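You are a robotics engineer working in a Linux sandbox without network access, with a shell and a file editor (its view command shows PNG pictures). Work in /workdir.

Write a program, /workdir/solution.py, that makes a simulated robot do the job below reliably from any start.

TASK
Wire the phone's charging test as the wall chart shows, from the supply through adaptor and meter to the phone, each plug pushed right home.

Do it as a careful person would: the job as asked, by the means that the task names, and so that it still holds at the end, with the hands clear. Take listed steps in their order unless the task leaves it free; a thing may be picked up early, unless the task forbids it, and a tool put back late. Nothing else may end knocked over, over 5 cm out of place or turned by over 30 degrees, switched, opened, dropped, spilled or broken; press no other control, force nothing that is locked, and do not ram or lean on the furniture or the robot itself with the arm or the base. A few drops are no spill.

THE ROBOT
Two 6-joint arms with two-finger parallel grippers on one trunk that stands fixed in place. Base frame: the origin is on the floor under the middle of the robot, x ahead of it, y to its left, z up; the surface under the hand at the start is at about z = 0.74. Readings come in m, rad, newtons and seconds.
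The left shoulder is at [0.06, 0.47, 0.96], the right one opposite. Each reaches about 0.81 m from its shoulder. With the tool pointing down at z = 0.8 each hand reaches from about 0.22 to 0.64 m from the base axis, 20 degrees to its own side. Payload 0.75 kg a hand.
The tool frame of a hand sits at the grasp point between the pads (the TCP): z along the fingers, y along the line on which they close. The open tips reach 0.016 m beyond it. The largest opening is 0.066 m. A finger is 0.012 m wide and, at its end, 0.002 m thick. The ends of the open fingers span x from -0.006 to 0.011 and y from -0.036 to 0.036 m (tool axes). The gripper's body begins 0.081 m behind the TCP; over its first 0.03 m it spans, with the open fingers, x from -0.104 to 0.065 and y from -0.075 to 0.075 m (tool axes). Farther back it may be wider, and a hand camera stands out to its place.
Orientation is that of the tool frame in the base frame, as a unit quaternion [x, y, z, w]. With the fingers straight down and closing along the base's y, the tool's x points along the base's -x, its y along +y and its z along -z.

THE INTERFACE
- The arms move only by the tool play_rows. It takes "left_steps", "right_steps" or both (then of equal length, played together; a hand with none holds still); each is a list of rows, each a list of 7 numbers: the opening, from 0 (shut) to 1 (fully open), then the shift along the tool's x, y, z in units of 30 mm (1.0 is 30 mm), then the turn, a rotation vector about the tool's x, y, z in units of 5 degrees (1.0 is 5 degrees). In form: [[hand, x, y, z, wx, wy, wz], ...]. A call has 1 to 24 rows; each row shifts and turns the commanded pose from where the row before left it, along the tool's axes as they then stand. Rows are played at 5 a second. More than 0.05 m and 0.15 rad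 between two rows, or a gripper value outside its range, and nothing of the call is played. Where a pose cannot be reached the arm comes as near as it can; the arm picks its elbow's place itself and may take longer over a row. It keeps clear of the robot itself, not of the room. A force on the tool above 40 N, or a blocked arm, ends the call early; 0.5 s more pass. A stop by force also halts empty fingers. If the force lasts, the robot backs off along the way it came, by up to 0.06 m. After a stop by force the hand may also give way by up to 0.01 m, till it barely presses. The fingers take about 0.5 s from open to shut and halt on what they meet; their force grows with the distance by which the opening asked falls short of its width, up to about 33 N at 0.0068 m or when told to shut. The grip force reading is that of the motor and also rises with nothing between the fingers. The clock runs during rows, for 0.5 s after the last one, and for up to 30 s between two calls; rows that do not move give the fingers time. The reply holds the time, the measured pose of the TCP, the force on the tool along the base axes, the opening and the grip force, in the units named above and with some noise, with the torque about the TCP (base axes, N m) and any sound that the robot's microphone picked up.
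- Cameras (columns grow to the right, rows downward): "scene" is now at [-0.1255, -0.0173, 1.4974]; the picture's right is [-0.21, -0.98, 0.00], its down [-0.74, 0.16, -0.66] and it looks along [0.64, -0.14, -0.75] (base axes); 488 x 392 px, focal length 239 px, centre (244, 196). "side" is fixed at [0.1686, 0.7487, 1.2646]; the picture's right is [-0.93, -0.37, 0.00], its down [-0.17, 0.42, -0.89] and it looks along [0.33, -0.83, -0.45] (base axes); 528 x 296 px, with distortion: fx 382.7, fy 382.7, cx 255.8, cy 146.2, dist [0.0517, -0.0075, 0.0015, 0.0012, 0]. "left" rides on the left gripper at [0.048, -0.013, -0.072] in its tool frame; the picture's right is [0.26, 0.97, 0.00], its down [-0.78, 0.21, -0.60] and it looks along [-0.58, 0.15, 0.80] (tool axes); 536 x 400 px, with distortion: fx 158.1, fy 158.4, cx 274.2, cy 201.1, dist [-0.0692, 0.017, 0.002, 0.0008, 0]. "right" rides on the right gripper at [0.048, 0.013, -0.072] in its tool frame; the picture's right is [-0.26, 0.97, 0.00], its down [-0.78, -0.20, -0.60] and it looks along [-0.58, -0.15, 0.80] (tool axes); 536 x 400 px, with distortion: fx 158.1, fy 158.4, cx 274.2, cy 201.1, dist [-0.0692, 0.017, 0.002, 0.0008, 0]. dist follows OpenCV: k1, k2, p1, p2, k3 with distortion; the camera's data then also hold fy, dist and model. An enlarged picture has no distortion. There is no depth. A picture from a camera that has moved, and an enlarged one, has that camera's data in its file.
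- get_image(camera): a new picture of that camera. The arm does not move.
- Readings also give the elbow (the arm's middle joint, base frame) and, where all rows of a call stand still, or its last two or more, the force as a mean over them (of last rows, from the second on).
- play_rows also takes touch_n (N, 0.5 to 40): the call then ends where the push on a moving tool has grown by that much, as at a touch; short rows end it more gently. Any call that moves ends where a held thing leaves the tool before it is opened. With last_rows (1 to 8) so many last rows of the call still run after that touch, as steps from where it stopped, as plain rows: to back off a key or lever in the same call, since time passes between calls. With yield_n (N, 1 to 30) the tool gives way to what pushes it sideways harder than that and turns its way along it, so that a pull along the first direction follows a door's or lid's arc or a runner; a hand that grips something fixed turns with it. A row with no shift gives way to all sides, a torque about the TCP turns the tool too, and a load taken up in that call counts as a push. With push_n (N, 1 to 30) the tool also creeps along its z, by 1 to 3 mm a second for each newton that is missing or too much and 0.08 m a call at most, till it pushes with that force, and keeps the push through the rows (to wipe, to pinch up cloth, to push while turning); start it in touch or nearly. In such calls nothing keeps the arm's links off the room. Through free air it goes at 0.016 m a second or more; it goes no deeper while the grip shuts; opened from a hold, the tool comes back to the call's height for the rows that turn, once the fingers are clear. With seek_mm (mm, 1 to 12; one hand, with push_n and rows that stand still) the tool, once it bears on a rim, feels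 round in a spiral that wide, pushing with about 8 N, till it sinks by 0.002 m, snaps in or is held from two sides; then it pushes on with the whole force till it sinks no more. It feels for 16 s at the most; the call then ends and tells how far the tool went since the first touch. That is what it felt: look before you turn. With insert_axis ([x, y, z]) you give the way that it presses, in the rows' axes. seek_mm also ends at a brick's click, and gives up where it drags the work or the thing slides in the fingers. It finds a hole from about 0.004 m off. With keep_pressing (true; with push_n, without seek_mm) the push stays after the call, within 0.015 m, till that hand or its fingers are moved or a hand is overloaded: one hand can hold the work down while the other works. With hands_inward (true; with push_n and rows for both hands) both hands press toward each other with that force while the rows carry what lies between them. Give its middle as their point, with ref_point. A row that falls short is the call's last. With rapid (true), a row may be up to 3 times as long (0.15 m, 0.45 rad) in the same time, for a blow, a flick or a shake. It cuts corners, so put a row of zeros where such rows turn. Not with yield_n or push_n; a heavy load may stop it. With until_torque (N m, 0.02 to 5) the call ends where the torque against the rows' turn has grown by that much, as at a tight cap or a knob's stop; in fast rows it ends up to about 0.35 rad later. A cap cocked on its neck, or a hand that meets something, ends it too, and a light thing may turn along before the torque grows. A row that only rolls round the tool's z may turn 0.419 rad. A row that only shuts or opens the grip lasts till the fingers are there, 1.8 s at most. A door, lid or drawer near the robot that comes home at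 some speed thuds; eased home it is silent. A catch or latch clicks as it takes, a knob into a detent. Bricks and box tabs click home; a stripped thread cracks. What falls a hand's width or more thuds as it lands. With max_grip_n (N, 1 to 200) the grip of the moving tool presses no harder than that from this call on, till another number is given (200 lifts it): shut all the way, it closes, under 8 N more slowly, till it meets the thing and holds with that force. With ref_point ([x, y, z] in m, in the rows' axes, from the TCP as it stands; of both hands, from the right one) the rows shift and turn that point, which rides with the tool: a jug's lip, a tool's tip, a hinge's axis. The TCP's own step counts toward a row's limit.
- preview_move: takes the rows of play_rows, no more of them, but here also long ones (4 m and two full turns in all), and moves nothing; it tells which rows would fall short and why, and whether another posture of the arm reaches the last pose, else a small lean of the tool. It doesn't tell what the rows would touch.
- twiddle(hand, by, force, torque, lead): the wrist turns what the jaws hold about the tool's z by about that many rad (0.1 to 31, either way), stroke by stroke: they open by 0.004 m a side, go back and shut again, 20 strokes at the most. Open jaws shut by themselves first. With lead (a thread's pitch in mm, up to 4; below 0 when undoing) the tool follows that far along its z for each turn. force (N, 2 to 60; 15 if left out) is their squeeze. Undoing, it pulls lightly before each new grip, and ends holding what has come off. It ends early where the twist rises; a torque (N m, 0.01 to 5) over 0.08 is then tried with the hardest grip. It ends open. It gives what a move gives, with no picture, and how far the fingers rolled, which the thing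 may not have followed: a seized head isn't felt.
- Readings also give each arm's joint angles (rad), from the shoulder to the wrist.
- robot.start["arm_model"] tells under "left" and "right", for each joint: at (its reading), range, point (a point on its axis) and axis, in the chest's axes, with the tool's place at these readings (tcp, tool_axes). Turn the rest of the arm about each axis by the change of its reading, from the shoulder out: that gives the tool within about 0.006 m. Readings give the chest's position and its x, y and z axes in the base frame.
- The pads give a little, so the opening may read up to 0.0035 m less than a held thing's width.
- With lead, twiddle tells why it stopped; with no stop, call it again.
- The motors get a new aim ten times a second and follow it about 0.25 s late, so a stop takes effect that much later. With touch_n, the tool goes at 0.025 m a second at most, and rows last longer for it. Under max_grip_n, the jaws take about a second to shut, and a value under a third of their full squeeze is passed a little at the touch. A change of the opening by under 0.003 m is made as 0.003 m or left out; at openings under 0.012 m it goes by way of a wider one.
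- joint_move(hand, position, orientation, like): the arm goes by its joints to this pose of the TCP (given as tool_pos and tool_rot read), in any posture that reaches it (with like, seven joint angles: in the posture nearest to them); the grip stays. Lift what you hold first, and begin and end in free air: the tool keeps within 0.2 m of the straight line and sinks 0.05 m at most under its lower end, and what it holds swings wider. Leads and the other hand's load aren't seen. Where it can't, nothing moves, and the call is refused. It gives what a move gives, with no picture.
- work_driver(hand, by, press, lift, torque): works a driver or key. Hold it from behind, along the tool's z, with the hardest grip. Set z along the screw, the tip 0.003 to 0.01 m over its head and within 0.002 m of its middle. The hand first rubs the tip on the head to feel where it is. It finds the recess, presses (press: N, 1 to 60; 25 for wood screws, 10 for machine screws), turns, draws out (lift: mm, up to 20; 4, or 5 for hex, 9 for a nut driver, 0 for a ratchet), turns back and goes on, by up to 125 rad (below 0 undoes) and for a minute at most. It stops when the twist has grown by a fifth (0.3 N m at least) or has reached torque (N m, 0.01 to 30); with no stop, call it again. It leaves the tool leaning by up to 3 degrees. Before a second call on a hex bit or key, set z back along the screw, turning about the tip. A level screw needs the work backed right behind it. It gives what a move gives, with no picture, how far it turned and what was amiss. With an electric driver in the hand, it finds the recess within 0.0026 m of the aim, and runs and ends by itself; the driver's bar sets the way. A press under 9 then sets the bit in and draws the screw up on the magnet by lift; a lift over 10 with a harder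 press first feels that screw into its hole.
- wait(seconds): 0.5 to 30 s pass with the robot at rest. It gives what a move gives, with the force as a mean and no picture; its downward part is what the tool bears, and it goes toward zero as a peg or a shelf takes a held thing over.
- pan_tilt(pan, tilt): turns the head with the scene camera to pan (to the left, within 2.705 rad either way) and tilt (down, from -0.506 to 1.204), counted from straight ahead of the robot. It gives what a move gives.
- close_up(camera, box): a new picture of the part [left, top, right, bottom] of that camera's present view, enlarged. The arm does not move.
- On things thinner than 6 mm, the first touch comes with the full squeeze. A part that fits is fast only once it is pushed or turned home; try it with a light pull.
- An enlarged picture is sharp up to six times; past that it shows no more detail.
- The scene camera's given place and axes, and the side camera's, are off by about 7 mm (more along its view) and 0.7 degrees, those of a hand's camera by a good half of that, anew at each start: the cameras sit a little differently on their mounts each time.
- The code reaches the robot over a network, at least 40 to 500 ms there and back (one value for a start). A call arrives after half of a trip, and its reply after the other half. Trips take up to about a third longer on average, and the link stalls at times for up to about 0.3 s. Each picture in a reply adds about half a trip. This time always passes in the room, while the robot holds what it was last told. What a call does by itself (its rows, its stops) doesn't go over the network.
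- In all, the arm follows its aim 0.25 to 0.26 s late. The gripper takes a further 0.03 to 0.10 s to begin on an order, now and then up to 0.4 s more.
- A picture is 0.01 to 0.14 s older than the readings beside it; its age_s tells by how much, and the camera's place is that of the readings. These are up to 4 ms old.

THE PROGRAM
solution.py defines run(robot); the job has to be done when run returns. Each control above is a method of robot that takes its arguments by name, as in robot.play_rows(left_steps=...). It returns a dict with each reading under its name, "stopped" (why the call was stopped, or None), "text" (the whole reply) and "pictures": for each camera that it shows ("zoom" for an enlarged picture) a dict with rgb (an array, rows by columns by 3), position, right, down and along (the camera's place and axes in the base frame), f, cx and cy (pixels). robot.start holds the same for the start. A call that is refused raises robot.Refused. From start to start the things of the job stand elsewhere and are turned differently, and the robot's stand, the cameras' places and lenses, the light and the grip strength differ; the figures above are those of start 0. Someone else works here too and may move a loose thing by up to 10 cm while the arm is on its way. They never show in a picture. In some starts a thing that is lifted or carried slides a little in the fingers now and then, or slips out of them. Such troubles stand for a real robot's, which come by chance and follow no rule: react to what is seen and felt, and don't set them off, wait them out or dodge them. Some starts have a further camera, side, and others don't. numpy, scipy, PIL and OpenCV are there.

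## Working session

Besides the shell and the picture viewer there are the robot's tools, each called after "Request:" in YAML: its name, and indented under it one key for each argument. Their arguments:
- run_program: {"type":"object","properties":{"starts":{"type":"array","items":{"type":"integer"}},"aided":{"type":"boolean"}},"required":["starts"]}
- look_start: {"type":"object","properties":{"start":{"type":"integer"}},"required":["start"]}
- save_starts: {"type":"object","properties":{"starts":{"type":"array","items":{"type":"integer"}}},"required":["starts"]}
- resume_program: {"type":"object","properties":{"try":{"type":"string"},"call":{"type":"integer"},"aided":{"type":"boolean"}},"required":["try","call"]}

Start 0 reads:
clock: 0.0
left_tool_pos: [0.3418, 0.0871, 1.0107]
left_tool_rot: [0.002, 1.0, 0.007, -0.005]
left_wrist_force: [0.0, 0.9, -0.7]
left_wrist_torque: [-0.04, -0.04, 0.03]
left_opening: 0.0661
left_gripper_force: 0.0
left_joint angles: [0.935, 0.429, 0.0, 1.133, 0.0, 1.597, 0.932]
left_elbow: [0.166, 0.3261, 1.208]
right_tool_pos: [0.3521, -0.2251, 1.0804]
right_tool_rot: [-0.001, 1.0, -0.005, -0.005]
right_wrist_force: [-0.1, -0.8, -0.1]
right_wrist_torque: [0.01, -0.04, -0.02]
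right_opening: 0.0661
right_gripper_force: 0.1
right_joint angles: [0.698, 0.087, 0.0, 1.396, 0.0, 1.676, 0.695]
right_elbow: [0.125, -0.4151, 1.2538]
chest position: [0.0, -0.0, 0.9601]
chest axes: [[1.0, 0.0, 0.0], [0.0, 1.0, 0.0], [0.0, 0.0, 1.0]]
head pan, tilt: [-0.208, 0.855]
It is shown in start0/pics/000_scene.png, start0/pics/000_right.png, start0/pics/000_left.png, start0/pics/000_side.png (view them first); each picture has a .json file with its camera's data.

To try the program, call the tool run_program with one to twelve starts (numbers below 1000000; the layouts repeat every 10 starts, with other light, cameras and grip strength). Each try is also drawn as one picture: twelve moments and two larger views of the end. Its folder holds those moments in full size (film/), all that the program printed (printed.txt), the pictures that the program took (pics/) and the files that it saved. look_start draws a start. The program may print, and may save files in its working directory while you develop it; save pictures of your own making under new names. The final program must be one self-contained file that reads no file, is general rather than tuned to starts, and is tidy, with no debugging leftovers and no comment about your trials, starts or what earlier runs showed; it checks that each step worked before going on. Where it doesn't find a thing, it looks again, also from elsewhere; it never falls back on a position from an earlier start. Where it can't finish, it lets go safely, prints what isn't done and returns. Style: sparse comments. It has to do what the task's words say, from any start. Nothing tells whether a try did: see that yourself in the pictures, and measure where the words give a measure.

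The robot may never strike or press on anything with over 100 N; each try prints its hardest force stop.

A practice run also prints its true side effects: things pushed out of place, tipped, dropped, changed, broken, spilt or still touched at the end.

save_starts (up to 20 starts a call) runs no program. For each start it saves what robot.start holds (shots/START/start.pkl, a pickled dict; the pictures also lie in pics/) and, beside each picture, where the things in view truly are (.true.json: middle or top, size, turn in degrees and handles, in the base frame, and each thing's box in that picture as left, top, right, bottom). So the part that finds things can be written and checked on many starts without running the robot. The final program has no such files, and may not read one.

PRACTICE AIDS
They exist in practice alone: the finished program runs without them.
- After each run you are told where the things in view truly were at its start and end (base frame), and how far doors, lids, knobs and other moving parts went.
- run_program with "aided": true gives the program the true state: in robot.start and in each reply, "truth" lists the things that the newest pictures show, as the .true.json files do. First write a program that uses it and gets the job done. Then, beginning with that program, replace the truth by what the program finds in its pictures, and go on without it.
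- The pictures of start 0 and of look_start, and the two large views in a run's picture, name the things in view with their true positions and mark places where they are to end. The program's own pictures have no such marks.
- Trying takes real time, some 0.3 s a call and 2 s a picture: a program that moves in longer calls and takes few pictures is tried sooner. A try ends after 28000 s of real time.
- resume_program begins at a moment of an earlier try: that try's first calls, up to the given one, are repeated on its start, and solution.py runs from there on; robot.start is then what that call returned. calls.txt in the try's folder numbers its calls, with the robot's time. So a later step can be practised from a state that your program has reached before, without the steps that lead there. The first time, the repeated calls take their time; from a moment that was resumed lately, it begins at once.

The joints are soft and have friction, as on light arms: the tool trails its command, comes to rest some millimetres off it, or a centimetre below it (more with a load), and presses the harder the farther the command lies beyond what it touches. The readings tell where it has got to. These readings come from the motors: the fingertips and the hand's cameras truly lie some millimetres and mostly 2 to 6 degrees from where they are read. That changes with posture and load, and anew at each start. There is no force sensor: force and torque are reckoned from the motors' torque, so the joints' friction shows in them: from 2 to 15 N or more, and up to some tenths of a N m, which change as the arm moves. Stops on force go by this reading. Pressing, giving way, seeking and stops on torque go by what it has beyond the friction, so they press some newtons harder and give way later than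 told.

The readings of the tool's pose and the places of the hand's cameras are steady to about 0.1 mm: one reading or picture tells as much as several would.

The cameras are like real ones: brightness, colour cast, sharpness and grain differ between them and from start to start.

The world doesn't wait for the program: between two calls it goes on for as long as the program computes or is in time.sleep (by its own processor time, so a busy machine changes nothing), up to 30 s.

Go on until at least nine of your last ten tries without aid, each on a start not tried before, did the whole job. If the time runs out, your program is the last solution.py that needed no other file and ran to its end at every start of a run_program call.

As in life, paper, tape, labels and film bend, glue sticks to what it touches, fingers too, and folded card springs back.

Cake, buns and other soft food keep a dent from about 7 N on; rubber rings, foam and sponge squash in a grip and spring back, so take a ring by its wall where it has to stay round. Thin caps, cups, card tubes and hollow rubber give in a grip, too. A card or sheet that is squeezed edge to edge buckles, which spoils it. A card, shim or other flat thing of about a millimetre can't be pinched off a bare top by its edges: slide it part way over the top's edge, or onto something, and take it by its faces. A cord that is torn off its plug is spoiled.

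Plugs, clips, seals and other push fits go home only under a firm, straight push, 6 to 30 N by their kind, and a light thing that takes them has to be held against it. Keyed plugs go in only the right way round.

```bash
cd /workdir; ls -laR . | head -50; cat start0/pics/*.json; nproc; free -g; python3 -c "import cv2, scipy, numpy; print(cv2.__version__, scipy.__version__, numpy.__version__)"; pip list 2>/dev/null
```

```text
.:
total 16
drwxr-xr-x  4 agent agent 4096 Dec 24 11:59 .
drwxr-xr-x 22 root  root  4096 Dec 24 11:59 ..
drwxr-xr-x  2 agent agent 4096 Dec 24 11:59 pics
drwxr-xr-x  3 agent agent 4096 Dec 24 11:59 start0

./pics:
total 8
drwxr-xr-x 2 agent agent 4096 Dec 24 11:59 .
drwxr-xr-x 4 agent agent 4096 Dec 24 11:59 ..

./start0:
total 12
drwxr-xr-x 3 agent agent 4096 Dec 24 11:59 .
drwxr-xr-x 4 agent agent 4096 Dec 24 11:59 ..
drwxr-xr-x 2 agent agent 4096 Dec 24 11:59 pics

./start0/pics:
total 1100
drwxr-xr-x 2 agent agent   4096 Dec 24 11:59 .
drwxr-xr-x 3 agent agent   4096 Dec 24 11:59 ..
-rw-r--r-- 1 agent agent    273 Jan  1  1970 000_left.json
-rw-r--r-- 1 agent agent 278528 Jan  1  1970 000_left.png
-rw-r--r-- 1 agent agent    274 Jan  1  1970 000_right.json
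-rw-r--r-- 1 agent agent 321825 Jan  1  1970 000_right.png
-rw-r--r-- 1 agent agent    200 Jan  1  1970 000_scene.json
-rw-r--r-- 1 agent agent 263246 Jan  1  1970 000_scene.png
-rw-r--r-- 1 agent agent    277 Jan  1  1970 000_side.json
-rw-r--r-- 1 agent agent 232818 Jan  1  1970 000_side.png
{"position": [0.2943, 0.0738, 1.083], "right": [-0.2531, 0.9673, 0.0169], "down": [0.7827, 0.1945, 0.5913], "along": [0.5686, 0.1629, -0.8063], "f": 158.1, "cx": 274.2, "cy": 201.1, "fy": 158.4, "dist": [-0.0692, 0.017, 0.002, 0.0008, 0], "model": "radial", "age_s": 0.017}{"position": [0.3043, -0.212, 1.1532], "right": [0.2534, 0.9673, -0.0127], "down": [0.7829, -0.1973, 0.59], "along": [0.5682, -0.1594, -0.8073], "f": 158.1, "cx": 274.2, "cy": 201.1, "fy": 158.4, "dist": [-0.0692, 0.017, 0.002, 0.0008, 0], "model": "radial", "age_s": 0.021}{"position": [-0.1255, -0.0173, 1.4974], "right": [-0.2069, -0.9784, 0.0], "down": [-0.7379, 0.156, -0.6566], "along": [0.6424, -0.1358, -0.7542], "f": 238.7, "cx": 244.0, "cy": 196.0, "age_s": 0.044}{"position": [0.1686, 0.7487, 1.2646], "right": [-0.9284, -0.3717, 0.0], "down": [-0.1664, 0.4157, -0.8941], "along": [0.3324, -0.8301, -0.4478], "f": 382.7, "cx": 255.8, "cy": 146.2, "fy": 382.7, "dist": [0.0517, -0.0075, 0.0015, 0.0012, 0], "model": "radial", "age_s": 0.043}2
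               total        used        free      shared  buff/cache   available
Mem:               3           0           3           0           0           3
Swap:              0           0           0
4.12.0 1.16.1 2.3.5
```

View /workdir/start0/pics/000_scene.png

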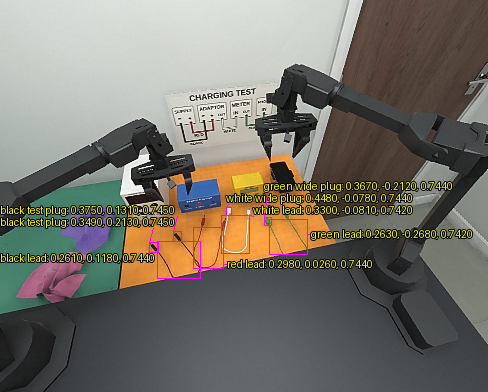

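View /workdir/start0/pics/000_right.png

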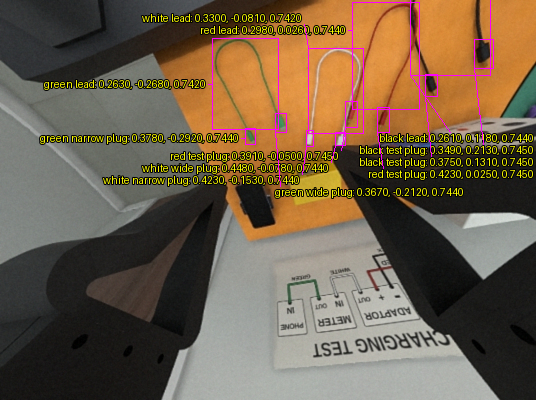

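View /workdir/start0/pics/000_left.png

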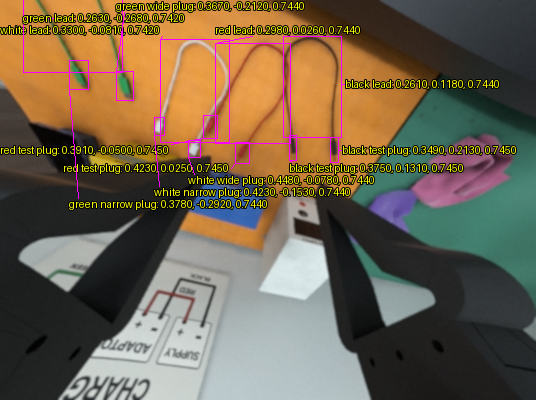

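View /workdir/start0/pics/000_side.png

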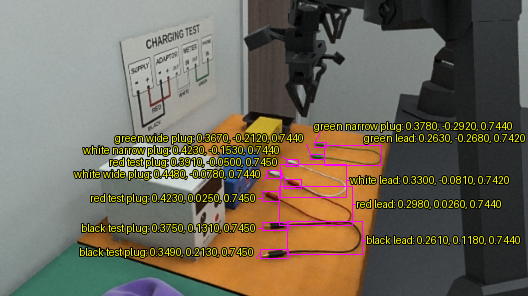

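Request:
save_starts:
  starts: [0,1,2,3,4,5,6,7,8,9,10,11,12,13,14,15,16,17,18,19]

```text
shots/0: start.pkl, pics/000_scene.true.json, pics/000_right.true.json, pics/000_left.true.json, pics/000_side.true.json
shots/1: start.pkl, pics/000_scene.true.json, pics/000_right.true.json, pics/000_left.true.json, pics/000_side.true.json
shots/2: start.pkl, pics/000_scene.true.json, pics/000_right.true.json, pics/000_left.true.json, pics/000_side.true.json
shots/3: start.pkl, pics/000_scene.true.json, pics/000_right.true.json, pics/000_left.true.json, pics/000_side.true.json
shots/4: start.pkl, pics/000_scene.true.json, pics/000_right.true.json, pics/000_left.true.json, pics/000_side.true.json
shots/5: start.pkl, pics/000_scene.true.json, pics/000_right.true.json, pics/000_left.true.json, pics/000_side.true.json
shots/6: start.pkl, pics/000_scene.true.json, pics/000_right.true.json, pics/000_left.true.json, pics/000_side.true.json
shots/7: start.pkl, pics/000_scene.true.json, pics/000_right.true.json, pics/000_left.true.json, pics/000_side.true.json
shots/8: start.pkl, pics/000_scene.true.json, pics/000_right.true.json, pics/000_left.true.json, pics/000_side.true.json
shots/9: start.pkl, pics/000_scene.true.json, pics/000_right.true.json, pics/000_left.true.json, pics/000_side.true.json
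shots/10: start.pkl, pics/000_scene.true.json, pics/000_right.true.json, pics/000_left.true.json, pics/000_side.true.json
shots/11: start.pkl, pics/000_scene.true.json, pics/000_right.true.json, pics/000_left.true.json, pics/000_side.true.json
shots/12: start.pkl, pics/000_scene.true.json, pics/000_right.true.json, pics/000_left.true.json, pics/000_side.true.json
shots/13: start.pkl, pics/000_scene.true.json, pics/000_right.true.json, pics/000_left.true.json, pics/000_side.true.json
shots/14: start.pkl, pics/000_scene.true.json, pics/000_right.true.json, pics/000_left.true.json, pics/000_side.true.json
shots/15: start.pkl, pics/000_scene.true.json, pics/000_right.true.json, pics/000_left.true.json, pics/000_side.true.json
shots/16: start.pkl, pics/000_scene.true.json, pics/000_right.true.json, pics/000_left.true.json, pics/000_side.true.json
shots/17: start.pkl, pics/000_scene.true.json, pics/000_right.true.json, pics/000_left.true.json, pics/000_side.true.json
shots/18: start.pkl, pics/000_scene.true.json, pics/000_right.true.json, pics/000_left.true.json, pics/000_side.true.json
shots/19: start.pkl, pics/000_scene.true.json, pics/000_right.true.json, pics/000_left.true.json, pics/000_side.true.json
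```

```bash
cd /workdir; ls -R shots/0; cat shots/0/pics/000_scene.true.json; echo; python3 -c "
import pickle
d=pickle.load(open('shots/0/start.pkl','rb'))
for k,v in d.items():
    if k=='pictures':
        for c,p in v.items(): print(c,{a:(b.shape if a=='rgb' else b) for a,b in p.items()})
    else: print(k,':',v)
"
```

```text
shots/0:
pics
start.pkl

shots/0/pics:
000_left.json
000_left.png
000_left.true.json
000_right.json
000_right.png
000_right.true.json
000_scene.json
000_scene.png
000_scene.true.json
000_side.json
000_side.png
000_side.true.json
{"time_s": 0.0, "things": [{"name": "black lead", "centre": [0.261, 0.118, 0.744], "corners": [[0.202, 0.122, 0.743], [0.225, 0.061, 0.747], [0.35, 0.116, 0.745], [0.325, 0.197, 0.745]], "top_z": 0.747, "box": [157, 241, 200, 278]}, {"name": "black test plug", "centre": [0.349, 0.213, 0.745], "size": [0.011, 0.011, 0.044], "yaw": -56.0, "tilt": 90, "foot_top_z": [0.74, 0.751], "box": [149, 242, 158, 252]}, {"name": "black test plug", "centre": [0.375, 0.131, 0.745], "size": [0.011, 0.011, 0.044], "yaw": -60.0, "tilt": 90, "foot_top_z": [0.74, 0.751], "box": [173, 231, 181, 241]}, {"name": "red lead", "centre": [0.298, 0.026, 0.744], "corners": [[0.232, 0.018, 0.742], [0.365, -0.039, 0.745], [0.395, 0.034, 0.745], [0.248, 0.069, 0.744]], "top_z": 0.746, "box": [193, 227, 223, 268]}, {"name": "red test plug", "centre": [0.423, 0.025, 0.745], "size": [0.011, 0.011, 0.044], "yaw": -107.0, "tilt": 90, "foot_top_z": [0.74, 0.751]}, {"name": "red test plug", "centre": [0.391, -0.05, 0.745], "size": [0.011, 0.011, 0.044], "yaw": -112.0, "tilt": 90, "foot_top_z": [0.74, 0.751]}, {"name": "white lead", "centre": [0.33, -0.081, 0.742], "corners": [[0.265, -0.096, 0.742], [0.402, -0.147, 0.744], [0.426, -0.07, 0.744], [0.289, -0.03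, 0.742]], "top_z": 0.745, "box": [221, 215, 249, 253]}, {"name": "white wide plug", "centre": [0.448, -0.078, 0.744], "size": [0.017, 0.009, 0.033], "yaw": -108.0, "tilt": 90, "foot_top_z": [0.74, 0.749], "box": [226, 207, 231, 215]}, {"name": "white narrow plug", "centre": [0.423, -0.153, 0.744], "size": [0.013, 0.008, 0.03], "yaw": -108.0, "tilt": 90, "foot_top_z": [0.74, 0.748]}, {"name": "green lead", "centre": [0.263, -0.268, 0.742], "corners": [[0.204, -0.24, 0.742], [0.211, -0.31, 0.742], [0.356, -0.295, 0.744], [0.344, -0.216, 0.744]], "top_z": 0.745, "box": [269, 219, 307, 254]}, {"name": "green wide plug", "centre": [0.367, -0.212, 0.744], "size": [0.017, 0.009, 0.033], "yaw": -82.0, "tilt": 90, "foot_top_z": [0.74, 0.749], "box": [264, 217, 271, 225]}, {"name": "green narrow plug", "centre": [0.378, -0.292, 0.744], "size": [0.013, 0.008, 0.03], "yaw": -82.0, "tilt": 90, "foot_top_z": [0.74, 0.748]}]}
stopped : None
text : clock: 0.0
left_tool_pos: [0.3418, 0.0871, 1.0107]
left_tool_rot: [0.002, 1.0, 0.007, -0.005]
left_wrist_force: [0.0, 0.9, -0.7]
left_wrist_torque: [-0.04, -0.04, 0.03]
left_opening: 0.0661
left_gripper_force: 0.0
left_joint angles: [0.935, 0.429, 0.0, 1.133, 0.0, 1.597, 0.932]
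left_elbow: [0.166, 0.3261, 1.208]
right_tool_pos: [0.3521, -0.2251, 1.0804]
right_tool_rot: [-0.001, 1.0, -0.005, -0.005]
right_wrist_force: [-0.1, -0.8, -0.1]
right_wrist_torque: [0.01, -0.04, -0.02]
right_opening: 0.0661
right_gripper_force: 0.1
right_joint angles: [0.698, 0.087, 0.0, 1.396, 0.0, 1.676, 0.695]
right_elbow: [0.125, -0.4151, 1.2538]
chest position: [0.0, -0.0, 0.9601]
chest axes: [[1.0, 0.0, 0.0], [0.0, 1.0, 0.0], [0.0, 0.0, 1.0]]
head pan, tilt: [-0.208, 0.855]
clock : 0.0
left_tool_pos : [0.3418, 0.0871, 1.0107]
left_tool_rot : [0.002, 1.0, 0.007, -0.005]
left_wrist_force : [0.0, 0.9, -0.7]
left_wrist_torque : [-0.04, -0.04, 0.03]
left_opening : 0.0661
left_gripper_force : 0.0
left_joint angles : [0.935, 0.429, 0.0, 1.133, 0.0, 1.597, 0.932]
left_elbow : [0.166, 0.3261, 1.208]
right_tool_pos : [0.3521, -0.2251, 1.0804]
right_tool_rot : [-0.001, 1.0, -0.005, -0.005]
right_wrist_force : [-0.1, -0.8, -0.1]
right_wrist_torque : [0.01, -0.04, -0.02]
right_opening : 0.0661
right_gripper_force : 0.1
right_joint angles : [0.698, 0.087, 0.0, 1.396, 0.0, 1.676, 0.695]
right_elbow : [0.125, -0.4151, 1.2538]
chest position : [0.0, -0.0, 0.9601]
chest axes : [[1.0, 0.0, 0.0], [0.0, 1.0, 0.0], [0.0, 0.0, 1.0]]
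head pan, tilt : [-0.208, 0.855]
scene {'position': array([-0.1255, -0.0173,  1.4974]), 'right': array([-0.2069, -0.9784,  0.    ]), 'down': array([-0.7379,  0.156 , -0.6566]), 'along': array([ 0.6424, -0.1358, -0.7542]), 'f': 238.7, 'cx': 244.0, 'cy': 196.0, 'age_s': 0.044, 'rgb': (392, 488, 3)}
right {'position': array([ 0.3043, -0.212 ,  1.1532]), 'right': array([ 0.2534,  0.9673, -0.0127]), 'down': array([ 0.7829, -0.1973,  0.59  ]), 'along': array([ 0.5682, -0.1594, -0.8073]), 'f': 158.1, 'cx': 274.2, 'cy': 201.1, 'fy': 158.4, 'dist': array([-0.0692,  0.017 ,  0.002 ,  0.0008,  0.    ]), 'model': 'radial', 'age_s': 0.021, 'rgb': (400, 536, 3)}
left {'position': array([0.2943, 0.0738, 1.083 ]), 'right': array([-0.2531,  0.9673,  0.0169]), 'down': array([0.7827, 0.1945, 0.5913]), 'along': array([ 0.5686,  0.1629, -0.8063]), 'f': 158.1, 'cx': 274.2, 'cy': 201.1, 'fy': 158.4, 'dist': array([-0.0692,  0.017 ,  0.002 ,  0.0008,  0.    ]), 'model': 'radial', 'age_s': 0.017, 'rgb': (400, 536, 3)}
side {'position': array([0.1686, 0.7487, 1.2646]), 'right': array([-0.9284, -0.3717,  0.    ]), 'down': array([-0.1664,  0.4157, -0.8941]), 'along': array([ 0.3324, -0.8301, -0.4478]), 'f': 382.7, 'cx': 255.8, 'cy': 146.2, 'fy': 382.7, 'dist': array([ 0.0517, -0.0075,  0.0015,  0.0012,  0.    ]), 'model': 'radial', 'age_s': 0.043, 'rgb': (296, 528, 3)}
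arm_model : {'left': {'at': [0.93637, 0.42918, 0.00017, 1.13324, 0.00035, 1.59733, 0.93253], 'range': [[-3.05433, 3.05433], [-1.81514, 1.22173], [0.0, 0.0], [0.03491, 3.10669], [-3.05433, 3.05433], [-1.8326, 2.19911], [-3.05433, 3.05433]], 'point': [[0.06, 0.47, -0.0481], [0.06, 0.47, 0.0], [0.06, 0.47, 0.0], [0.1661, 0.3258, 0.248], [0.2846, 0.1648, 0.2497], [0.3439, 0.0842, 0.2505], [0.3427, 0.0857, 0.1458]], 'axis': [[0.0, 0.0, -1.0], [0.8054, 0.5927, 0.0], [0.0, 0.0, 0.0], [0.8054, 0.5927, 0.0], [-0.5927, 0.8054, -0.0083], [0.8054, 0.5927, -0.0003], [0.0111, -0.0145, 0.9998]], 'slides': [False, False, False, False, False, False, False], 'tcp': [0.3418, 0.0871, 0.0508], 'tool_axes': [[-0.9999, 0.0029, 0.0103], [0.0031, 0.9999, 0.0145], [-0.0103, 0.0145, -0.9998]]}, 'right': {'at': [0.69831, 0.08709, 0.0, 1.39557, -0.00052, 1.67482, 0.69482], 'range': [[-3.05433, 3.05433], [-1.81514, 1.22173], [0.0, 0.0], [0.03491, 3.10669], [-3.05433, 3.05433], [-1.8326, 2.19911], [-3.05433, 3.05433]], 'point': [[0.06, -0.47, -0.048], [0.06, -0.47, 0.0], [0.06, -0.47, 0.0], [0.1254, -0.4151, 0.2937], [0.278, -0.287, 0.3113], [0.3543, -0.223, 0.3201], [0.3531, -0.2241, 0.2153]], 'axis': [[0.0, 0.0, 1.0], [-0.6429, 0.7659, 0.0], [0.0, 0.0, 0.0], [-0.6429, 0.7659, 0.0], [0.763, 0.6404, 0.088], [-0.6429, 0.766, -0.0004], [-0.0119, -0.0105, -0.9999]], 'slides': [False, False, False, False, False, False, False], 'tcp': [0.352, -0.2251, 0.1204], 'tool_axes': [[-0.9999, -0.0026, 0.0111], [-0.0027, 0.9999, -0.0105], [-0.0111, -0.0105, -0.9999]]}}
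```

```bash
cd /workdir; python3 -c "
import pickle,json,cv2,numpy as np
ims=[]
for s in range(20):
    d=pickle.load(open(f'shots/{s}/start.pkl','rb'))
    print(s,list(d['pictures']),d['left_tool_pos'],d['right_tool_pos'],d['head pan, tilt'],d['pictures']['scene']['position'],d['pictures']['scene']['f'],d['pictures']['left']['f'],d['pictures']['scene']['rgb'].shape,d['pictures']['left']['rgb'].shape, d['chest position'])
    im=cv2.resize(d['pictures']['scene']['rgb'],(488,392))
    ims.append(im)
for k in range(2):
    a=np.vstack([np.hstack(ims[k*10+i*4:k*10+i*4+4] if i<2 else ims[k*10+8:k*10+10]+[ims[0]*0]*2) for i in range(3)])
    cv2.imwrite(f'pics/m{k}.png',a[...,::-1])
for s in range(10):
    names={}
    for c in ['scene','left','right','side']:
        try: t=json.load(open(f'shots/{s}/pics/000_{c}.true.json'))
        except: continue
        for x in t['things']: names[(x['name'],tuple(x['centre']))]=x
    print(s)
    for k,x in names.items(): print('   ',k,x.get('yaw'),x.get('size'))
"
```

```text
0 ['scene', 'right', 'left', 'side'] [0.3418, 0.0871, 1.0107] [0.3521, -0.2251, 1.0804] [-0.208, 0.855] [-0.1255 -0.0173  1.4974] 238.7 158.1 (392, 488, 3) (400, 536, 3) [0.0, -0.0, 0.9601]
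1 ['scene', 'right', 'left', 'side'] [0.3456, 0.0673, 0.9804] [0.3631, -0.3053, 1.0998] [-0.454, 0.901] [-0.1346 -0.0353  1.4936] 193.6 158.1 (392, 488, 3) (400, 536, 3) [0.0001, 0.0002, 0.9599]
2 ['scene', 'right', 'left', 'side'] [0.3293, 0.3273, 1.1083] [0.3523, -0.0068, 0.979] [0.11, 1.033] [-0.1357  0.0079  1.4834] 253.4 158.1 (392, 488, 3) (400, 536, 3) [0.0, -0.0003, 0.9601]
3 ['scene', 'right', 'left', 'side'] [0.3157, 0.1581, 1.0347] [0.3311, -0.1197, 0.9817] [-0.12, 1.011] [-0.1342 -0.0088  1.4851] 240.4 158.1 (392, 488, 3) (400, 536, 3) [-0.0, 0.0001, 0.9601]
4 ['scene', 'right', 'left', 'side'] [0.332, 0.1188, 0.9812] [0.2679, -0.1083, 1.0755] [0.108, 0.929] [-0.1286  0.0085  1.4913] 248.1 158.1 (392, 488, 3) (400, 536, 3) [-0.0001, 0.0001, 0.9602]
5 ['scene', 'right', 'left', 'side'] [0.2623, 0.1217, 1.071] [0.3344, -0.1108, 0.982] [-0.133, 1.063] [-0.138  -0.0093  1.4814] 249.7 158.1 (392, 488, 3) (400, 536, 3) [-0.0001, -0.0001, 0.96]
6 ['scene', 'right', 'left', 'side'] [0.3563, 0.2177, 1.0323] [0.2793, -0.071, 1.0495] [-0.035, 0.824] [-0.122  -0.003   1.4999] 215.3 158.1 (392, 488, 3) (400, 536, 3) [0.0001, 0.0, 0.9601]
7 ['scene', 'right', 'left', 'side'] [0.3986, 0.3214, 1.0297] [0.3451, -0.069, 0.9805] [0.22, 0.826] [-0.1242  0.0185  1.4997] 205.3 158.1 (392, 488, 3) (400, 536, 3) [-0.0001, -0.0, 0.9601]
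8 ['scene', 'right', 'left', 'side'] [0.3433, 0.0805, 1.0143] [0.3559, -0.218, 1.0448] [-0.267, 1.033] [-0.1378 -0.0189  1.4835] 186.4 158.1 (392, 488, 3) (400, 536, 3) [-0.0001, 0.0, 0.9598]
9 ['scene', 'right', 'left', 'side'] [0.3863, 0.3869, 1.1078] [0.2884, -0.0141, 1.0489] [0.208, 0.92] [-0.1293  0.0163  1.492 ] 248.6 158.1 (392, 488, 3) (400, 536, 3) [0.0001, -0.0, 0.96]
10 ['scene', 'right', 'left', 'side'] [0.3437, 0.0795, 1.0393] [0.3082, -0.1729, 1.07] [-0.01, 0.977] [-1.3140e-01 -8.0000e-04  1.4876e+00] 233.4 158.1 (392, 488, 3) (400, 536, 3) [-0.0, -0.0, 0.9598]
11 ['scene', 'right', 'left', 'side'] [0.2858, 0.0353, 1.0571] [0.4624, -0.3237, 1.0086] [-0.302, 0.942] [-0.1326 -0.0231  1.4903] 213.4 158.1 (392, 488, 3) (400, 536, 3) [-0.0001, -0.0, 0.9602]
12 ['scene', 'right', 'left', 'side'] [0.3605, 0.2655, 1.043] [0.3524, -0.0076, 0.979] [0.295, 0.887] [-0.1291  0.0236  1.4947] 198.1 158.1 (392, 488, 3) (400, 536, 3) [-0.0001, -0.0, 0.96]
13 ['scene', 'right', 'left', 'side'] [0.2599, 0.1269, 1.0912] [0.3365, -0.1057, 1.0322] [-0.15, 0.937] [-0.1297 -0.0117  1.4907] 201.1 158.1 (392, 488, 3) (400, 536, 3) [-0.0, -0.0, 0.9599]
14 ['scene', 'right', 'left', 'side'] [0.3326, 0.1168, 1.0046] [0.3763, -0.1787, 1.0104] [0.012, 0.824] [-1.219e-01  1.100e-03  1.500e+00] 198.4 158.1 (392, 488, 3) (400, 536, 3) [0.0002, 0.0, 0.96]
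15 ['scene', 'right', 'left', 'side'] [0.3164, 0.1565, 1.0858] [0.3241, -0.1394, 1.0067] [-0.291, 0.853] [-0.1271 -0.0241  1.4975] 208.6 158.1 (392, 488, 3) (400, 536, 3) [0.0001, -0.0002, 0.96]
16 ['scene', 'right', 'left', 'side'] [0.3746, 0.3077, 1.0239] [0.3382, -0.0988, 1.0311] [0.223, 0.979] [-0.1333  0.0167  1.4875] 242.7 158.1 (392, 488, 3) (400, 536, 3) [-0.0001, 0.0, 0.96]
17 ['scene', 'right', 'left', 'side'] [0.3944, 0.2767, 1.0722] [0.3481, -0.0532, 1.0046] [0.031, 1.026] [-0.1348  0.0023  1.484 ] 250.2 158.1 (392, 488, 3) (400, 536, 3) [-0.0001, -0.0001, 0.9599]
18 ['scene', 'right', 'left', 'side'] [0.2876, 0.0186, 1.0378] [0.336, -0.2483, 1.0529] [-0.23, 0.862] [-0.1262 -0.019   1.4968] 194.5 158.1 (392, 488, 3) (400, 536, 3) [0.0, 0.0001, 0.9602]
19 ['scene', 'right', 'left', 'side'] [0.4178, 0.3733, 1.0855] [0.288, -0.0212, 1.0561] [0.407, 0.831] [-0.1292  0.0334  1.4993] 221.7 158.1 (392, 488, 3) (400, 536, 3) [0.0001, 0.0, 0.9602]
0
    ('black lead', (0.261, 0.118, 0.744)) None None
    ('black test plug', (0.349, 0.213, 0.745)) -56.0 [0.011, 0.011, 0.044]
    ('black test plug', (0.375, 0.131, 0.745)) -60.0 [0.011, 0.011, 0.044]
    ('red lead', (0.298, 0.026, 0.744)) None None
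    ('red test plug', (0.423, 0.025, 0.745)) -107.0 [0.011, 0.011, 0.044]
    ('red test plug', (0.391, -0.05, 0.745)) -112.0 [0.011, 0.011, 0.044]
    ('white lead', (0.33, -0.081, 0.742)) None None
    ('white wide plug', (0.448, -0.078, 0.744)) -108.0 [0.017, 0.009, 0.033]
    ('white narrow plug', (0.423, -0.153, 0.744)) -108.0 [0.013, 0.008, 0.03]
    ('green lead', (0.263, -0.268, 0.742)) None None
    ('green wide plug', (0.367, -0.212, 0.744)) -82.0 [0.017, 0.009, 0.033]
    ('green narrow plug', (0.378, -0.292, 0.744)) -82.0 [0.013, 0.008, 0.03]
1
    ('black lead', (0.273, 0.124, 0.743)) None None
    ('black test plug', (0.392, 0.148, 0.745)) -98.0 [0.011, 0.011, 0.044]
    ('black test plug', (0.381, 0.069, 0.745)) -98.0 [0.011, 0.011, 0.044]
    ('red lead', (0.361, -0.029, 0.743)) None None
    ('red test plug', (0.464, 0.036, 0.745)) -76.0 [0.011, 0.011, 0.044]
    ('red test plug', (0.483, -0.041, 0.745)) -76.0 [0.011, 0.011, 0.044]
    ('white lead', (0.325, -0.245, 0.742)) None None
    ('white wide plug', (0.424, -0.179, 0.744)) -76.0 [0.017, 0.009, 0.033]
    ('white narrow plug', (0.443, -0.257, 0.744)) -76.0 [0.013, 0.008, 0.03]
    ('green lead', (0.322, -0.383, 0.742)) None None
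    ('green wide plug', (0.43, -0.335, 0.744)) -85.0 [0.017, 0.009, 0.033]
    ('green narrow plug', (0.436, -0.414, 0.744)) -85.0 [0.013, 0.008, 0.03]
    ('purple lens cloth', (0.543, 0.39, 0.754)) None None
2
    ('black lead', (0.316, 0.26, 0.743)) None None
    ('black test plug', (0.417, 0.329, 0.745)) -74.0 [0.011, 0.011, 0.044]
    ('black test plug', (0.437, 0.252, 0.745)) -77.0 [0.011, 0.011, 0.044]
    ('red lead', (0.319, 0.166, 0.744)) None None
    ('red test plug', (0.441, 0.178, 0.745)) -102.0 [0.011, 0.011, 0.044]
    ('red test plug', (0.42, 0.1, 0.745)) -108.0 [0.011, 0.011, 0.044]
    ('white lead', (0.371, 0.063, 0.742)) None None
    ('white wide plug', (0.489, 0.074, 0.744)) -103.0 [0.017, 0.009, 0.033]
    ('white narrow plug', (0.468, -0.003, 0.744)) -104.0 [0.013, 0.008, 0.03]
    ('green lead', (0.38, -0.149, 0.742)) None None
    ('green wide plug', (0.486, -0.097, 0.744)) -84.0 [0.017, 0.009, 0.033]
    ('green narrow plug', (0.494, -0.177, 0.744)) -84.0 [0.013, 0.008, 0.03]
3
    ('black lead', (0.251, 0.127, 0.743)) None None
    ('black test plug', (0.329, 0.22, 0.745)) -59.0 [0.011, 0.011, 0.044]
    ('black test plug', (0.37, 0.151, 0.745)) -59.0 [0.011, 0.011, 0.044]
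    ('red lead', (0.341, 0.048, 0.744)) None None
    ('red test plug', (0.443, 0.116, 0.745)) -75.0 [0.011, 0.011, 0.044]
    ('red test plug', (0.463, 0.039, 0.745)) -75.0 [0.011, 0.011, 0.044]
    ('white lead', (0.27, -0.028, 0.743)) None None
    ('white wide plug', (0.388, -0.023, 0.745)) -107.0 [0.017, 0.009, 0.033]
    ('white narrow plug', (0.364, -0.099, 0.744)) -108.0 [0.013, 0.008, 0.03]
    ('green lead', (0.365, -0.315, 0.742)) None None
    ('green wide plug', (0.473, -0.266, 0.744)) -86.0 [0.017, 0.009, 0.033]
    ('green narrow plug', (0.478, -0.346, 0.744)) -86.0 [0.013, 0.008, 0.03]
4
    ('black lead', (0.281, 0.27, 0.743)) None None
    ('black test plug', (0.402, 0.276, 0.745)) -106.0 [0.011, 0.011, 0.044]
    ('black test plug', (0.38, 0.199, 0.746)) -106.0 [0.011, 0.011, 0.044]
    ('red lead', (0.382, 0.18, 0.743)) None None
    ('red test plug', (0.494, 0.244, 0.745)) -110.0 [0.011, 0.011, 0.044]
    ('red test plug', (0.466, 0.169, 0.745)) -110.0 [0.011, 0.011, 0.044]
    ('white lead', (0.327, -0.005, 0.742)) None None
    ('white wide plug', (0.44, -0.041, 0.744)) -127.0 [0.017, 0.009, 0.033]
    ('white narrow plug', (0.391, -0.104, 0.744)) -127.0 [0.013, 0.008, 0.03]
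    ('green lead', (0.326, -0.286, 0.742)) None None
    ('green wide plug', (0.441, -0.256, 0.744)) -95.0 [0.017, 0.009, 0.033]
    ('green narrow plug', (0.433, -0.335, 0.744)) -95.0 [0.013, 0.008, 0.03]
5
    ('black lead', (0.254, 0.143, 0.743)) None None
    ('black test plug', (0.375, 0.16, 0.745)) -101.0 [0.011, 0.011, 0.044]
    ('black test plug', (0.359, 0.081, 0.745)) -101.0 [0.011, 0.011, 0.044]
    ('red lead', (0.343, 0.041, 0.744)) None None
    ('red test plug', (0.459, 0.067, 0.745)) -94.0 [0.011, 0.011, 0.044]
    ('red test plug', (0.453, -0.013, 0.745)) -94.0 [0.011, 0.011, 0.044]
    ('white lead', (0.338, -0.167, 0.743)) None None
    ('white wide plug', (0.414, -0.074, 0.744)) -60.0 [0.017, 0.009, 0.033]
    ('white narrow plug', (0.451, -0.145, 0.744)) -60.0 [0.013, 0.008, 0.03]
    ('green lead', (0.386, -0.232, 0.743)) None None
    ('green wide plug', (0.505, -0.232, 0.744)) -110.0 [0.017, 0.009, 0.033]
    ('green narrow plug', (0.478, -0.307, 0.744)) -110.0 [0.013, 0.008, 0.03]
6
    ('black lead', (0.281, 0.224, 0.743)) None None
    ('black test plug', (0.354, 0.321, 0.745)) -56.0 [0.011, 0.011, 0.044]
    ('black test plug', (0.399, 0.254, 0.745)) -56.0 [0.011, 0.011, 0.044]
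    ('red lead', (0.292, 0.092, 0.743)) None None
    ('red test plug', (0.363, 0.191, 0.745)) -54.0 [0.011, 0.011, 0.044]
    ('red test plug', (0.41, 0.126, 0.745)) -58.0 [0.011, 0.011, 0.044]
    ('white lead', (0.296, -0.016, 0.742)) None None
    ('white wide plug', (0.377, 0.062, 0.744)) -63.0 [0.017, 0.009, 0.033]
    ('white narrow plug', (0.415, 0.005, 0.744)) -67.0 [0.013, 0.008, 0.03]
    ('green lead', (0.255, -0.158, 0.742)) None None
    ('green wide plug', (0.371, -0.182, 0.744)) -122.0 [0.017, 0.009, 0.033]
    ('green narrow plug', (0.329, -0.25, 0.744)) -122.0 [0.013, 0.008, 0.03]
    ('purple lens cloth', (0.493, 0.54, 0.754)) None None
7
    ('black lead', (0.257, 0.297, 0.743)) None None
    ('black test plug', (0.358, 0.365, 0.745)) -75.0 [0.011, 0.011, 0.044]
    ('black test plug', (0.378, 0.288, 0.745)) -75.0 [0.011, 0.011, 0.044]
    ('red lead', (0.361, 0.116, 0.743)) None None
    ('red test plug', (0.467, 0.176, 0.745)) -79.0 [0.011, 0.011, 0.044]
    ('red test plug', (0.482, 0.098, 0.745)) -79.0 [0.011, 0.011, 0.044]
    ('white lead', (0.281, 0.061, 0.743)) None None
    ('white wide plug', (0.392, 0.103, 0.745)) -89.0 [0.017, 0.009, 0.033]
    ('white narrow plug', (0.393, 0.023, 0.744)) -89.0 [0.013, 0.008, 0.03]
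    ('green lead', (0.353, -0.055, 0.742)) None None
    ('green wide plug', (0.472, -0.061, 0.744)) -113.0 [0.017, 0.009, 0.033]
    ('green narrow plug', (0.44, -0.134, 0.744)) -113.0 [0.013, 0.008, 0.03]
    ('purple lens cloth', (0.543, 0.59, 0.754)) None None
    ('pink polishing cloth', (0.34, 0.656, 0.758)) None None
8
    ('black lead', (0.255, 0.072, 0.743)) None None
    ('black test plug', (0.37, 0.113, 0.745)) -89.0 [0.011, 0.011, 0.044]
    ('black test plug', (0.371, 0.033, 0.745)) -89.0 [0.011, 0.011, 0.044]
    ('red lead', (0.3, -0.11, 0.743)) None None
    ('red test plug', (0.389, -0.027, 0.745)) -64.0 [0.011, 0.011, 0.044]
    ('red test plug', (0.423, -0.102, 0.746)) -75.0 [0.011, 0.011, 0.044]
    ('white lead', (0.29, -0.137, 0.743)) None None
    ('white wide plug', (0.407, -0.165, 0.744)) -124.0 [0.017, 0.009, 0.033]
    ('white narrow plug', (0.36, -0.23, 0.744)) -123.0 [0.013, 0.008, 0.03]
    ('green lead', (0.389, -0.458, 0.742)) None None
    ('green wide plug', (0.474, -0.375, 0.744)) -65.0 [0.017, 0.009, 0.033]
    ('green narrow plug', (0.507, -0.448, 0.744)) -65.0 [0.013, 0.008, 0.03]
9
    ('black lead', (0.293, 0.303, 0.743)) None None
    ('black test plug', (0.387, 0.381, 0.745)) -70.0 [0.011, 0.011, 0.044]
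    ('black test plug', (0.415, 0.305, 0.745)) -70.0 [0.011, 0.011, 0.044]
    ('red lead', (0.335, 0.111, 0.743)) None None
    ('red test plug', (0.43, 0.188, 0.745)) -70.0 [0.011, 0.011, 0.044]
    ('red test plug', (0.457, 0.112, 0.745)) -70.0 [0.011, 0.011, 0.044]
    ('white lead', (0.265, -0.002, 0.742)) None None
    ('white wide plug', (0.375, 0.041, 0.744)) -89.0 [0.017, 0.009, 0.033]
    ('white narrow plug', (0.376, -0.039, 0.744)) -89.0 [0.013, 0.008, 0.03]
    ('green lead', (0.341, -0.038, 0.743)) None None
    ('green wide plug', (0.46, -0.034, 0.744)) -107.0 [0.017, 0.009, 0.033]
    ('green narrow plug', (0.435, -0.11, 0.744)) -107.0 [0.013, 0.008, 0.03]
    ('purple lens cloth', (0.543, 0.59, 0.754)) None None
    ('pink polishing cloth', (0.34, 0.656, 0.758)) None None
```

View /workdir/pics/m0.png

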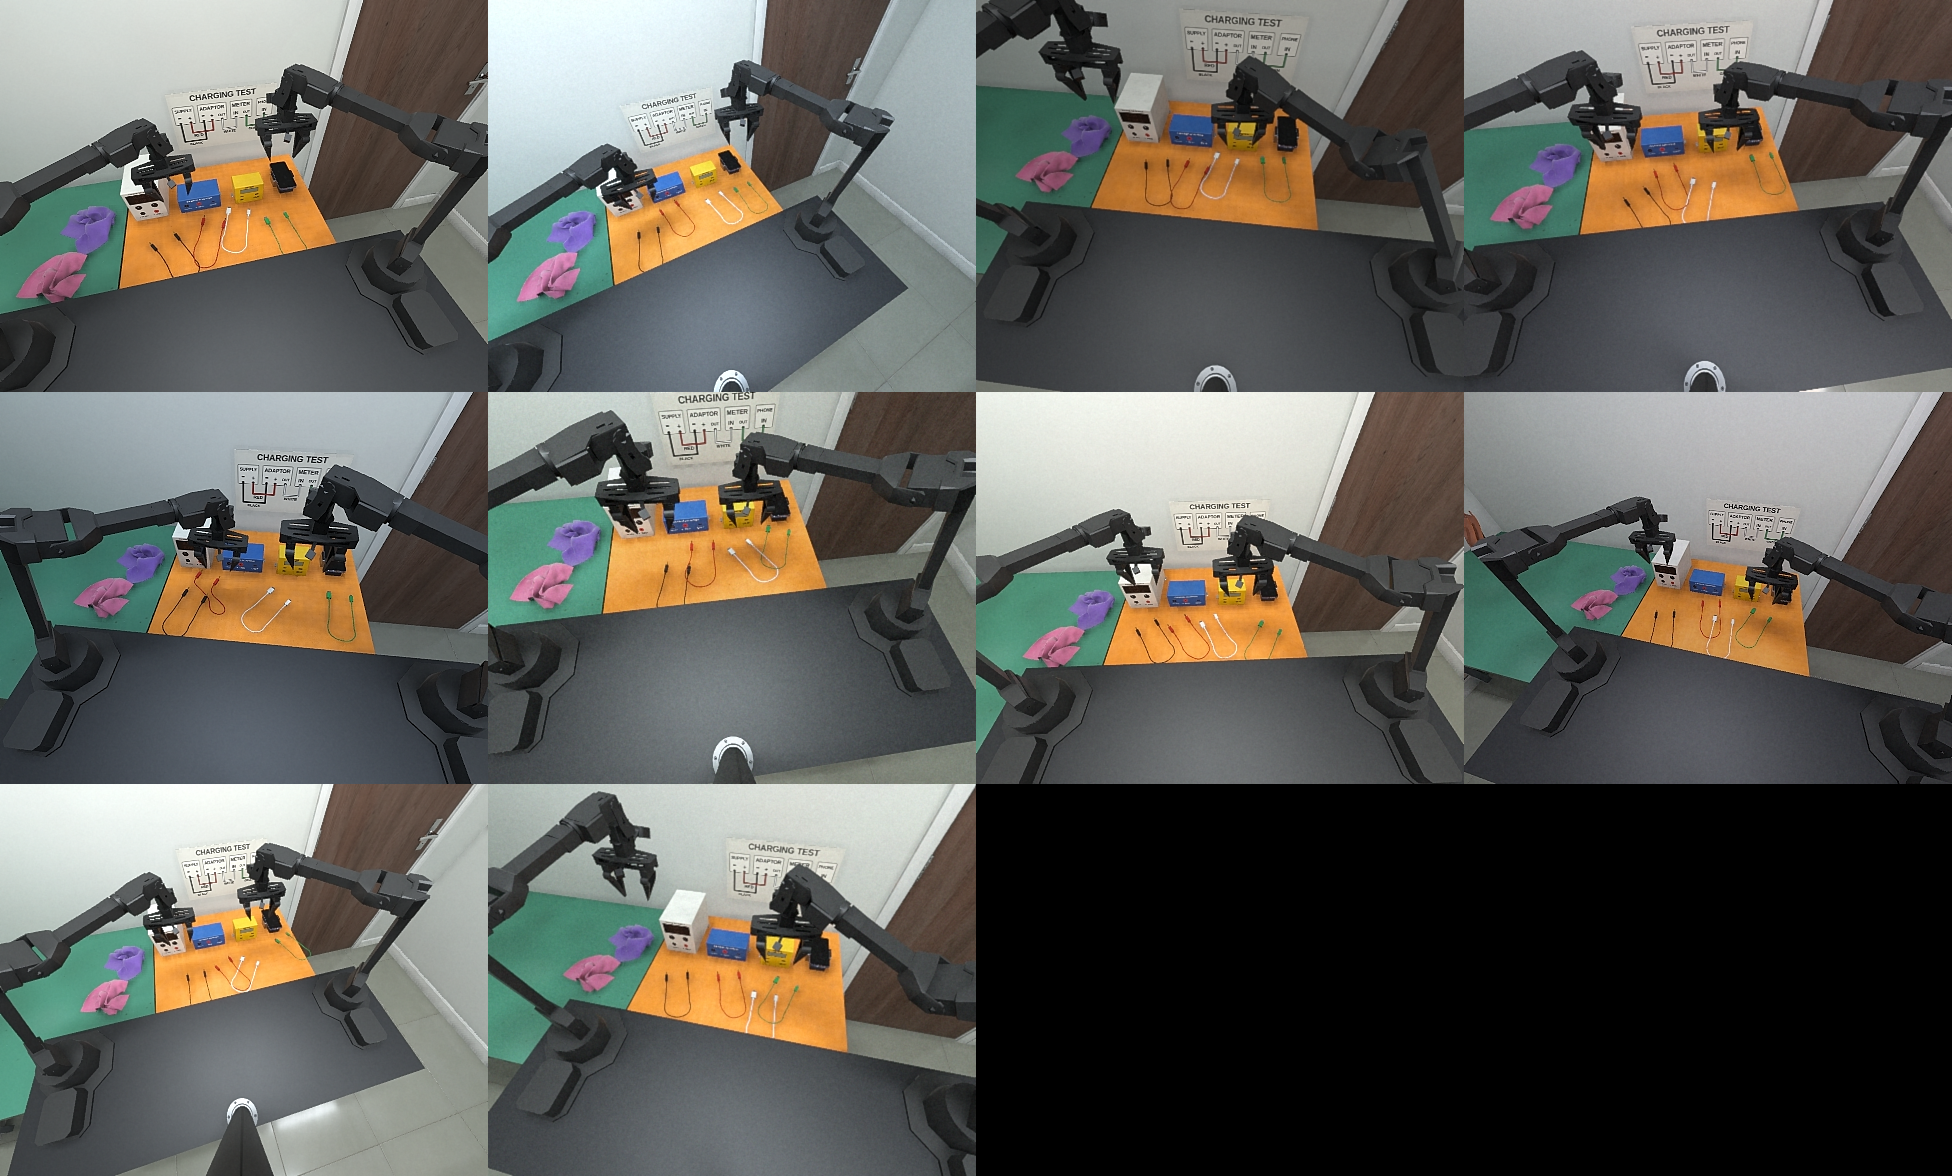

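```bash
cd /workdir; cat > solution.py <<'EOF'
import numpy as np, pickle
from scipy.spatial.transform import Rotation as Rot

def run(robot):
    s = robot.start
    print(s.get('truth'))
    r = robot.joint_move(hand='left', position=[0.30, 0.50, 1.10], orientation=[0,1,0,0])
    print(r['text'])
    r = robot.joint_move(hand='right', position=[0.30, -0.50, 1.10], orientation=[0,1,0,0])
    print(r['text'])
    r = robot.pan_tilt(pan=0.0, tilt=0.8)
    print(r['text'], r.keys(), r['pictures'].keys())
    r = robot.get_image(camera='scene')
    p = r['pictures']['scene']
    def px(X):
        d = np.array(X)-p['position']
        z = d@p['along']
        return np.array([p['cx']+p['f']*(d@p['right'])/z, p['cy']+p['f']*(d@p['down'])/z])
    for X,w in [([0.8,0,0.95],70),([0.58,0.2,0.77],40),([0.58,0.05,0.77],40),([0.58,-0.1,0.77],40),([0.58,-0.25,0.77],40),([0.45,0,0.74],120)]:
        c = px(X)
        r = robot.close_up(camera='scene', box=[float(c[0]-w),float(c[1]-w*0.8),float(c[0]+w),float(c[1]+w*0.8)])
        print(r['text'], {k:(v.shape if k=='rgb' else v) for k,v in r['pictures']['zoom'].items()})
EOF
```

```text
(no output)
```

Request:
run_program:
  starts: [0]
  aided: true

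```text
start 0: the program ran to its end; ended at 9 s after 10 calls; force stops 0; side effects: none; picture: runs/002_start0/film.png
truly, at the start (base frame, m): black lead middle [0.261, 0.118, 0.744]; black test plug middle [0.349, 0.213, 0.745], turned -56.0 degrees; black test plug middle [0.375, 0.131, 0.745], turned -60.0 degrees; red lead middle [0.298, 0.026, 0.744]; red test plug middle [0.423, 0.025, 0.745], turned -107.0 degrees; red test plug middle [0.391, -0.05, 0.745], turned -112.0 degrees; white lead middle [0.33, -0.081, 0.742]; white wide plug middle [0.448, -0.078, 0.744], turned -108.0 degrees; white narrow plug middle [0.423, -0.153, 0.744], turned -108.0 degrees; green lead middle [0.263, -0.268, 0.742]; green wide plug middle [0.367, -0.212, 0.744], turned -82.0 degrees; green narrow plug middle [0.378, -0.292, 0.744], turned -82.0 degrees
truly, at the end (base frame, m): black lead middle [0.261, 0.118, 0.744]; black test plug middle [0.349, 0.213, 0.745], turned -56.0 degrees; black test plug middle [0.375, 0.131, 0.745], turned -60.0 degrees; red lead middle [0.298, 0.026, 0.744]; red test plug middle [0.423, 0.025, 0.745], turned -107.0 degrees; red test plug middle [0.391, -0.05, 0.745], turned -112.0 degrees; white lead middle [0.33, -0.081, 0.742]; white wide plug middle [0.448, -0.078, 0.744], turned -108.0 degrees; white narrow plug middle [0.423, -0.153, 0.744], turned -108.0 degrees; green lead middle [0.263, -0.268, 0.742]; green wide plug middle [0.367, -0.212, 0.744], turned -82.0 degrees; green narrow plug middle [0.378, -0.292, 0.744], turned -82.0 degrees; pink polishing cloth middle [0.29, 0.506, 0.758], its own corners [[0.293, 0.425, 0.741], [0.229, 0.519, 0.741], [0.258, 0.617, 0.752], [0.335, 0.453, 0.741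]], 38% lying open; purple lens cloth middle [0.493, 0.44, 0.754], its own corners [[0.519, 0.474, 0.741], [0.48, 0.554, 0.741], [0.355, 0.45, 0.757], [0.473, 0.389, 0.741]], 44% lying open
 0.0], [0.0, 0.0, 1.0]]
head pan, tilt: [-0.002, 0.798] dict_keys(['stopped', 'text', 'clock', 'left_tool_pos', 'left_tool_rot', 'left_wrist_force', 'left_wrist_torque', 'left_opening', 'left_gripper_force', 'left_joint angles', 'left_elbow', 'right_tool_pos', 'right_tool_rot', 'right_wrist_force', 'right_wrist_torque', 'right_opening', 'right_gripper_force', 'right_joint angles', 'right_elbow', 'chest position', 'chest axes', 'head pan, tilt', 'truth', 'pictures']) dict_keys([])
3.49 times; it has an f, cx and cy of its own {'position': array([-1.2060e-01, -1.0000e-04,  1.5022e+00]), 'right': array([-9.e-04, -1.e+00,  0.e+00]), 'down': array([-7.158e-01,  6.000e-04, -6.983e-01]), 'along': array([ 6.983e-01, -6.000e-04, -7.158e-01]), 'f': 832.2, 'cx': 244.7, 'cy': 415.3, 'age_s': 0.029, 'rgb': (392, 488, 3)}
6.10 times; it has an f, cx and cy of its own {'position': array([-1.2060e-01, -1.0000e-04,  1.5022e+00]), 'right': array([-9.e-04, -1.e+00,  0.e+00]), 'down': array([-7.158e-01,  6.000e-04, -6.983e-01]), 'along': array([ 6.983e-01, -6.000e-04, -7.158e-01]), 'f': 1456.3, 'cx': 532.5, 'cy': 182.0, 'age_s': 0.039, 'rgb': (392, 488, 3)}
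6.10 times; it has an f, cx and cy of its own {'position': array([-1.2060e-01, -1.0000e-04,  1.5022e+00]), 'right': array([-9.e-04, -1.e+00,  0.e+00]), 'down': array([-7.158e-01,  6.000e-04, -6.983e-01]), 'along': array([ 6.983e-01, -6.000e-04, -7.158e-01]), 'f': 1456.3, 'cx': 317.2, 'cy': 182.0, 'age_s': 0.025, 'rgb': (392, 488, 3)}
6.10 times; it has an f, cx and cy of its own {'position': array([-1.2060e-01, -1.0000e-04,  1.5022e+00]), 'right': array([-9.e-04, -1.e+00,  0.e+00]), 'down': array([-7.158e-01,  6.000e-04, -6.983e-01]), 'along': array([ 6.983e-01, -6.000e-04, -7.158e-01]), 'f': 1456.3, 'cx': 101.3, 'cy': 182.0, 'age_s': 0.028, 'rgb': (392, 488, 3)}
6.10 times; it has an f, cx and cy of its own {'position': array([-1.2060e-01, -1.0000e-04,  1.5022e+00]), 'right': array([-9.e-04, -1.e+00,  0.e+00]), 'down': array([-7.158e-01,  6.000e-04, -6.983e-01]), 'along': array([ 6.983e-01, -6.000e-04, -7.158e-01]), 'f': 1456.3, 'cx': -114.1, 'cy': 182.0, 'age_s': 0.031, 'rgb': (392, 488, 3)}
2.03 times; it has an f, cx and cy of its own {'position': array([-1.2060e-01, -1.0000e-04,  1.5022e+00]), 'right': array([-9.e-04, -1.e+00,  0.e+00]), 'down': array([-7.158e-01,  6.000e-04, -6.983e-01]), 'along': array([ 6.983e-01, -6.000e-04, -7.158e-01]), 'f': 485.4, 'cx': 244.4, 'cy': 132.4, 'age_s': 0.048, 'rgb': (392, 488, 3)}
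```

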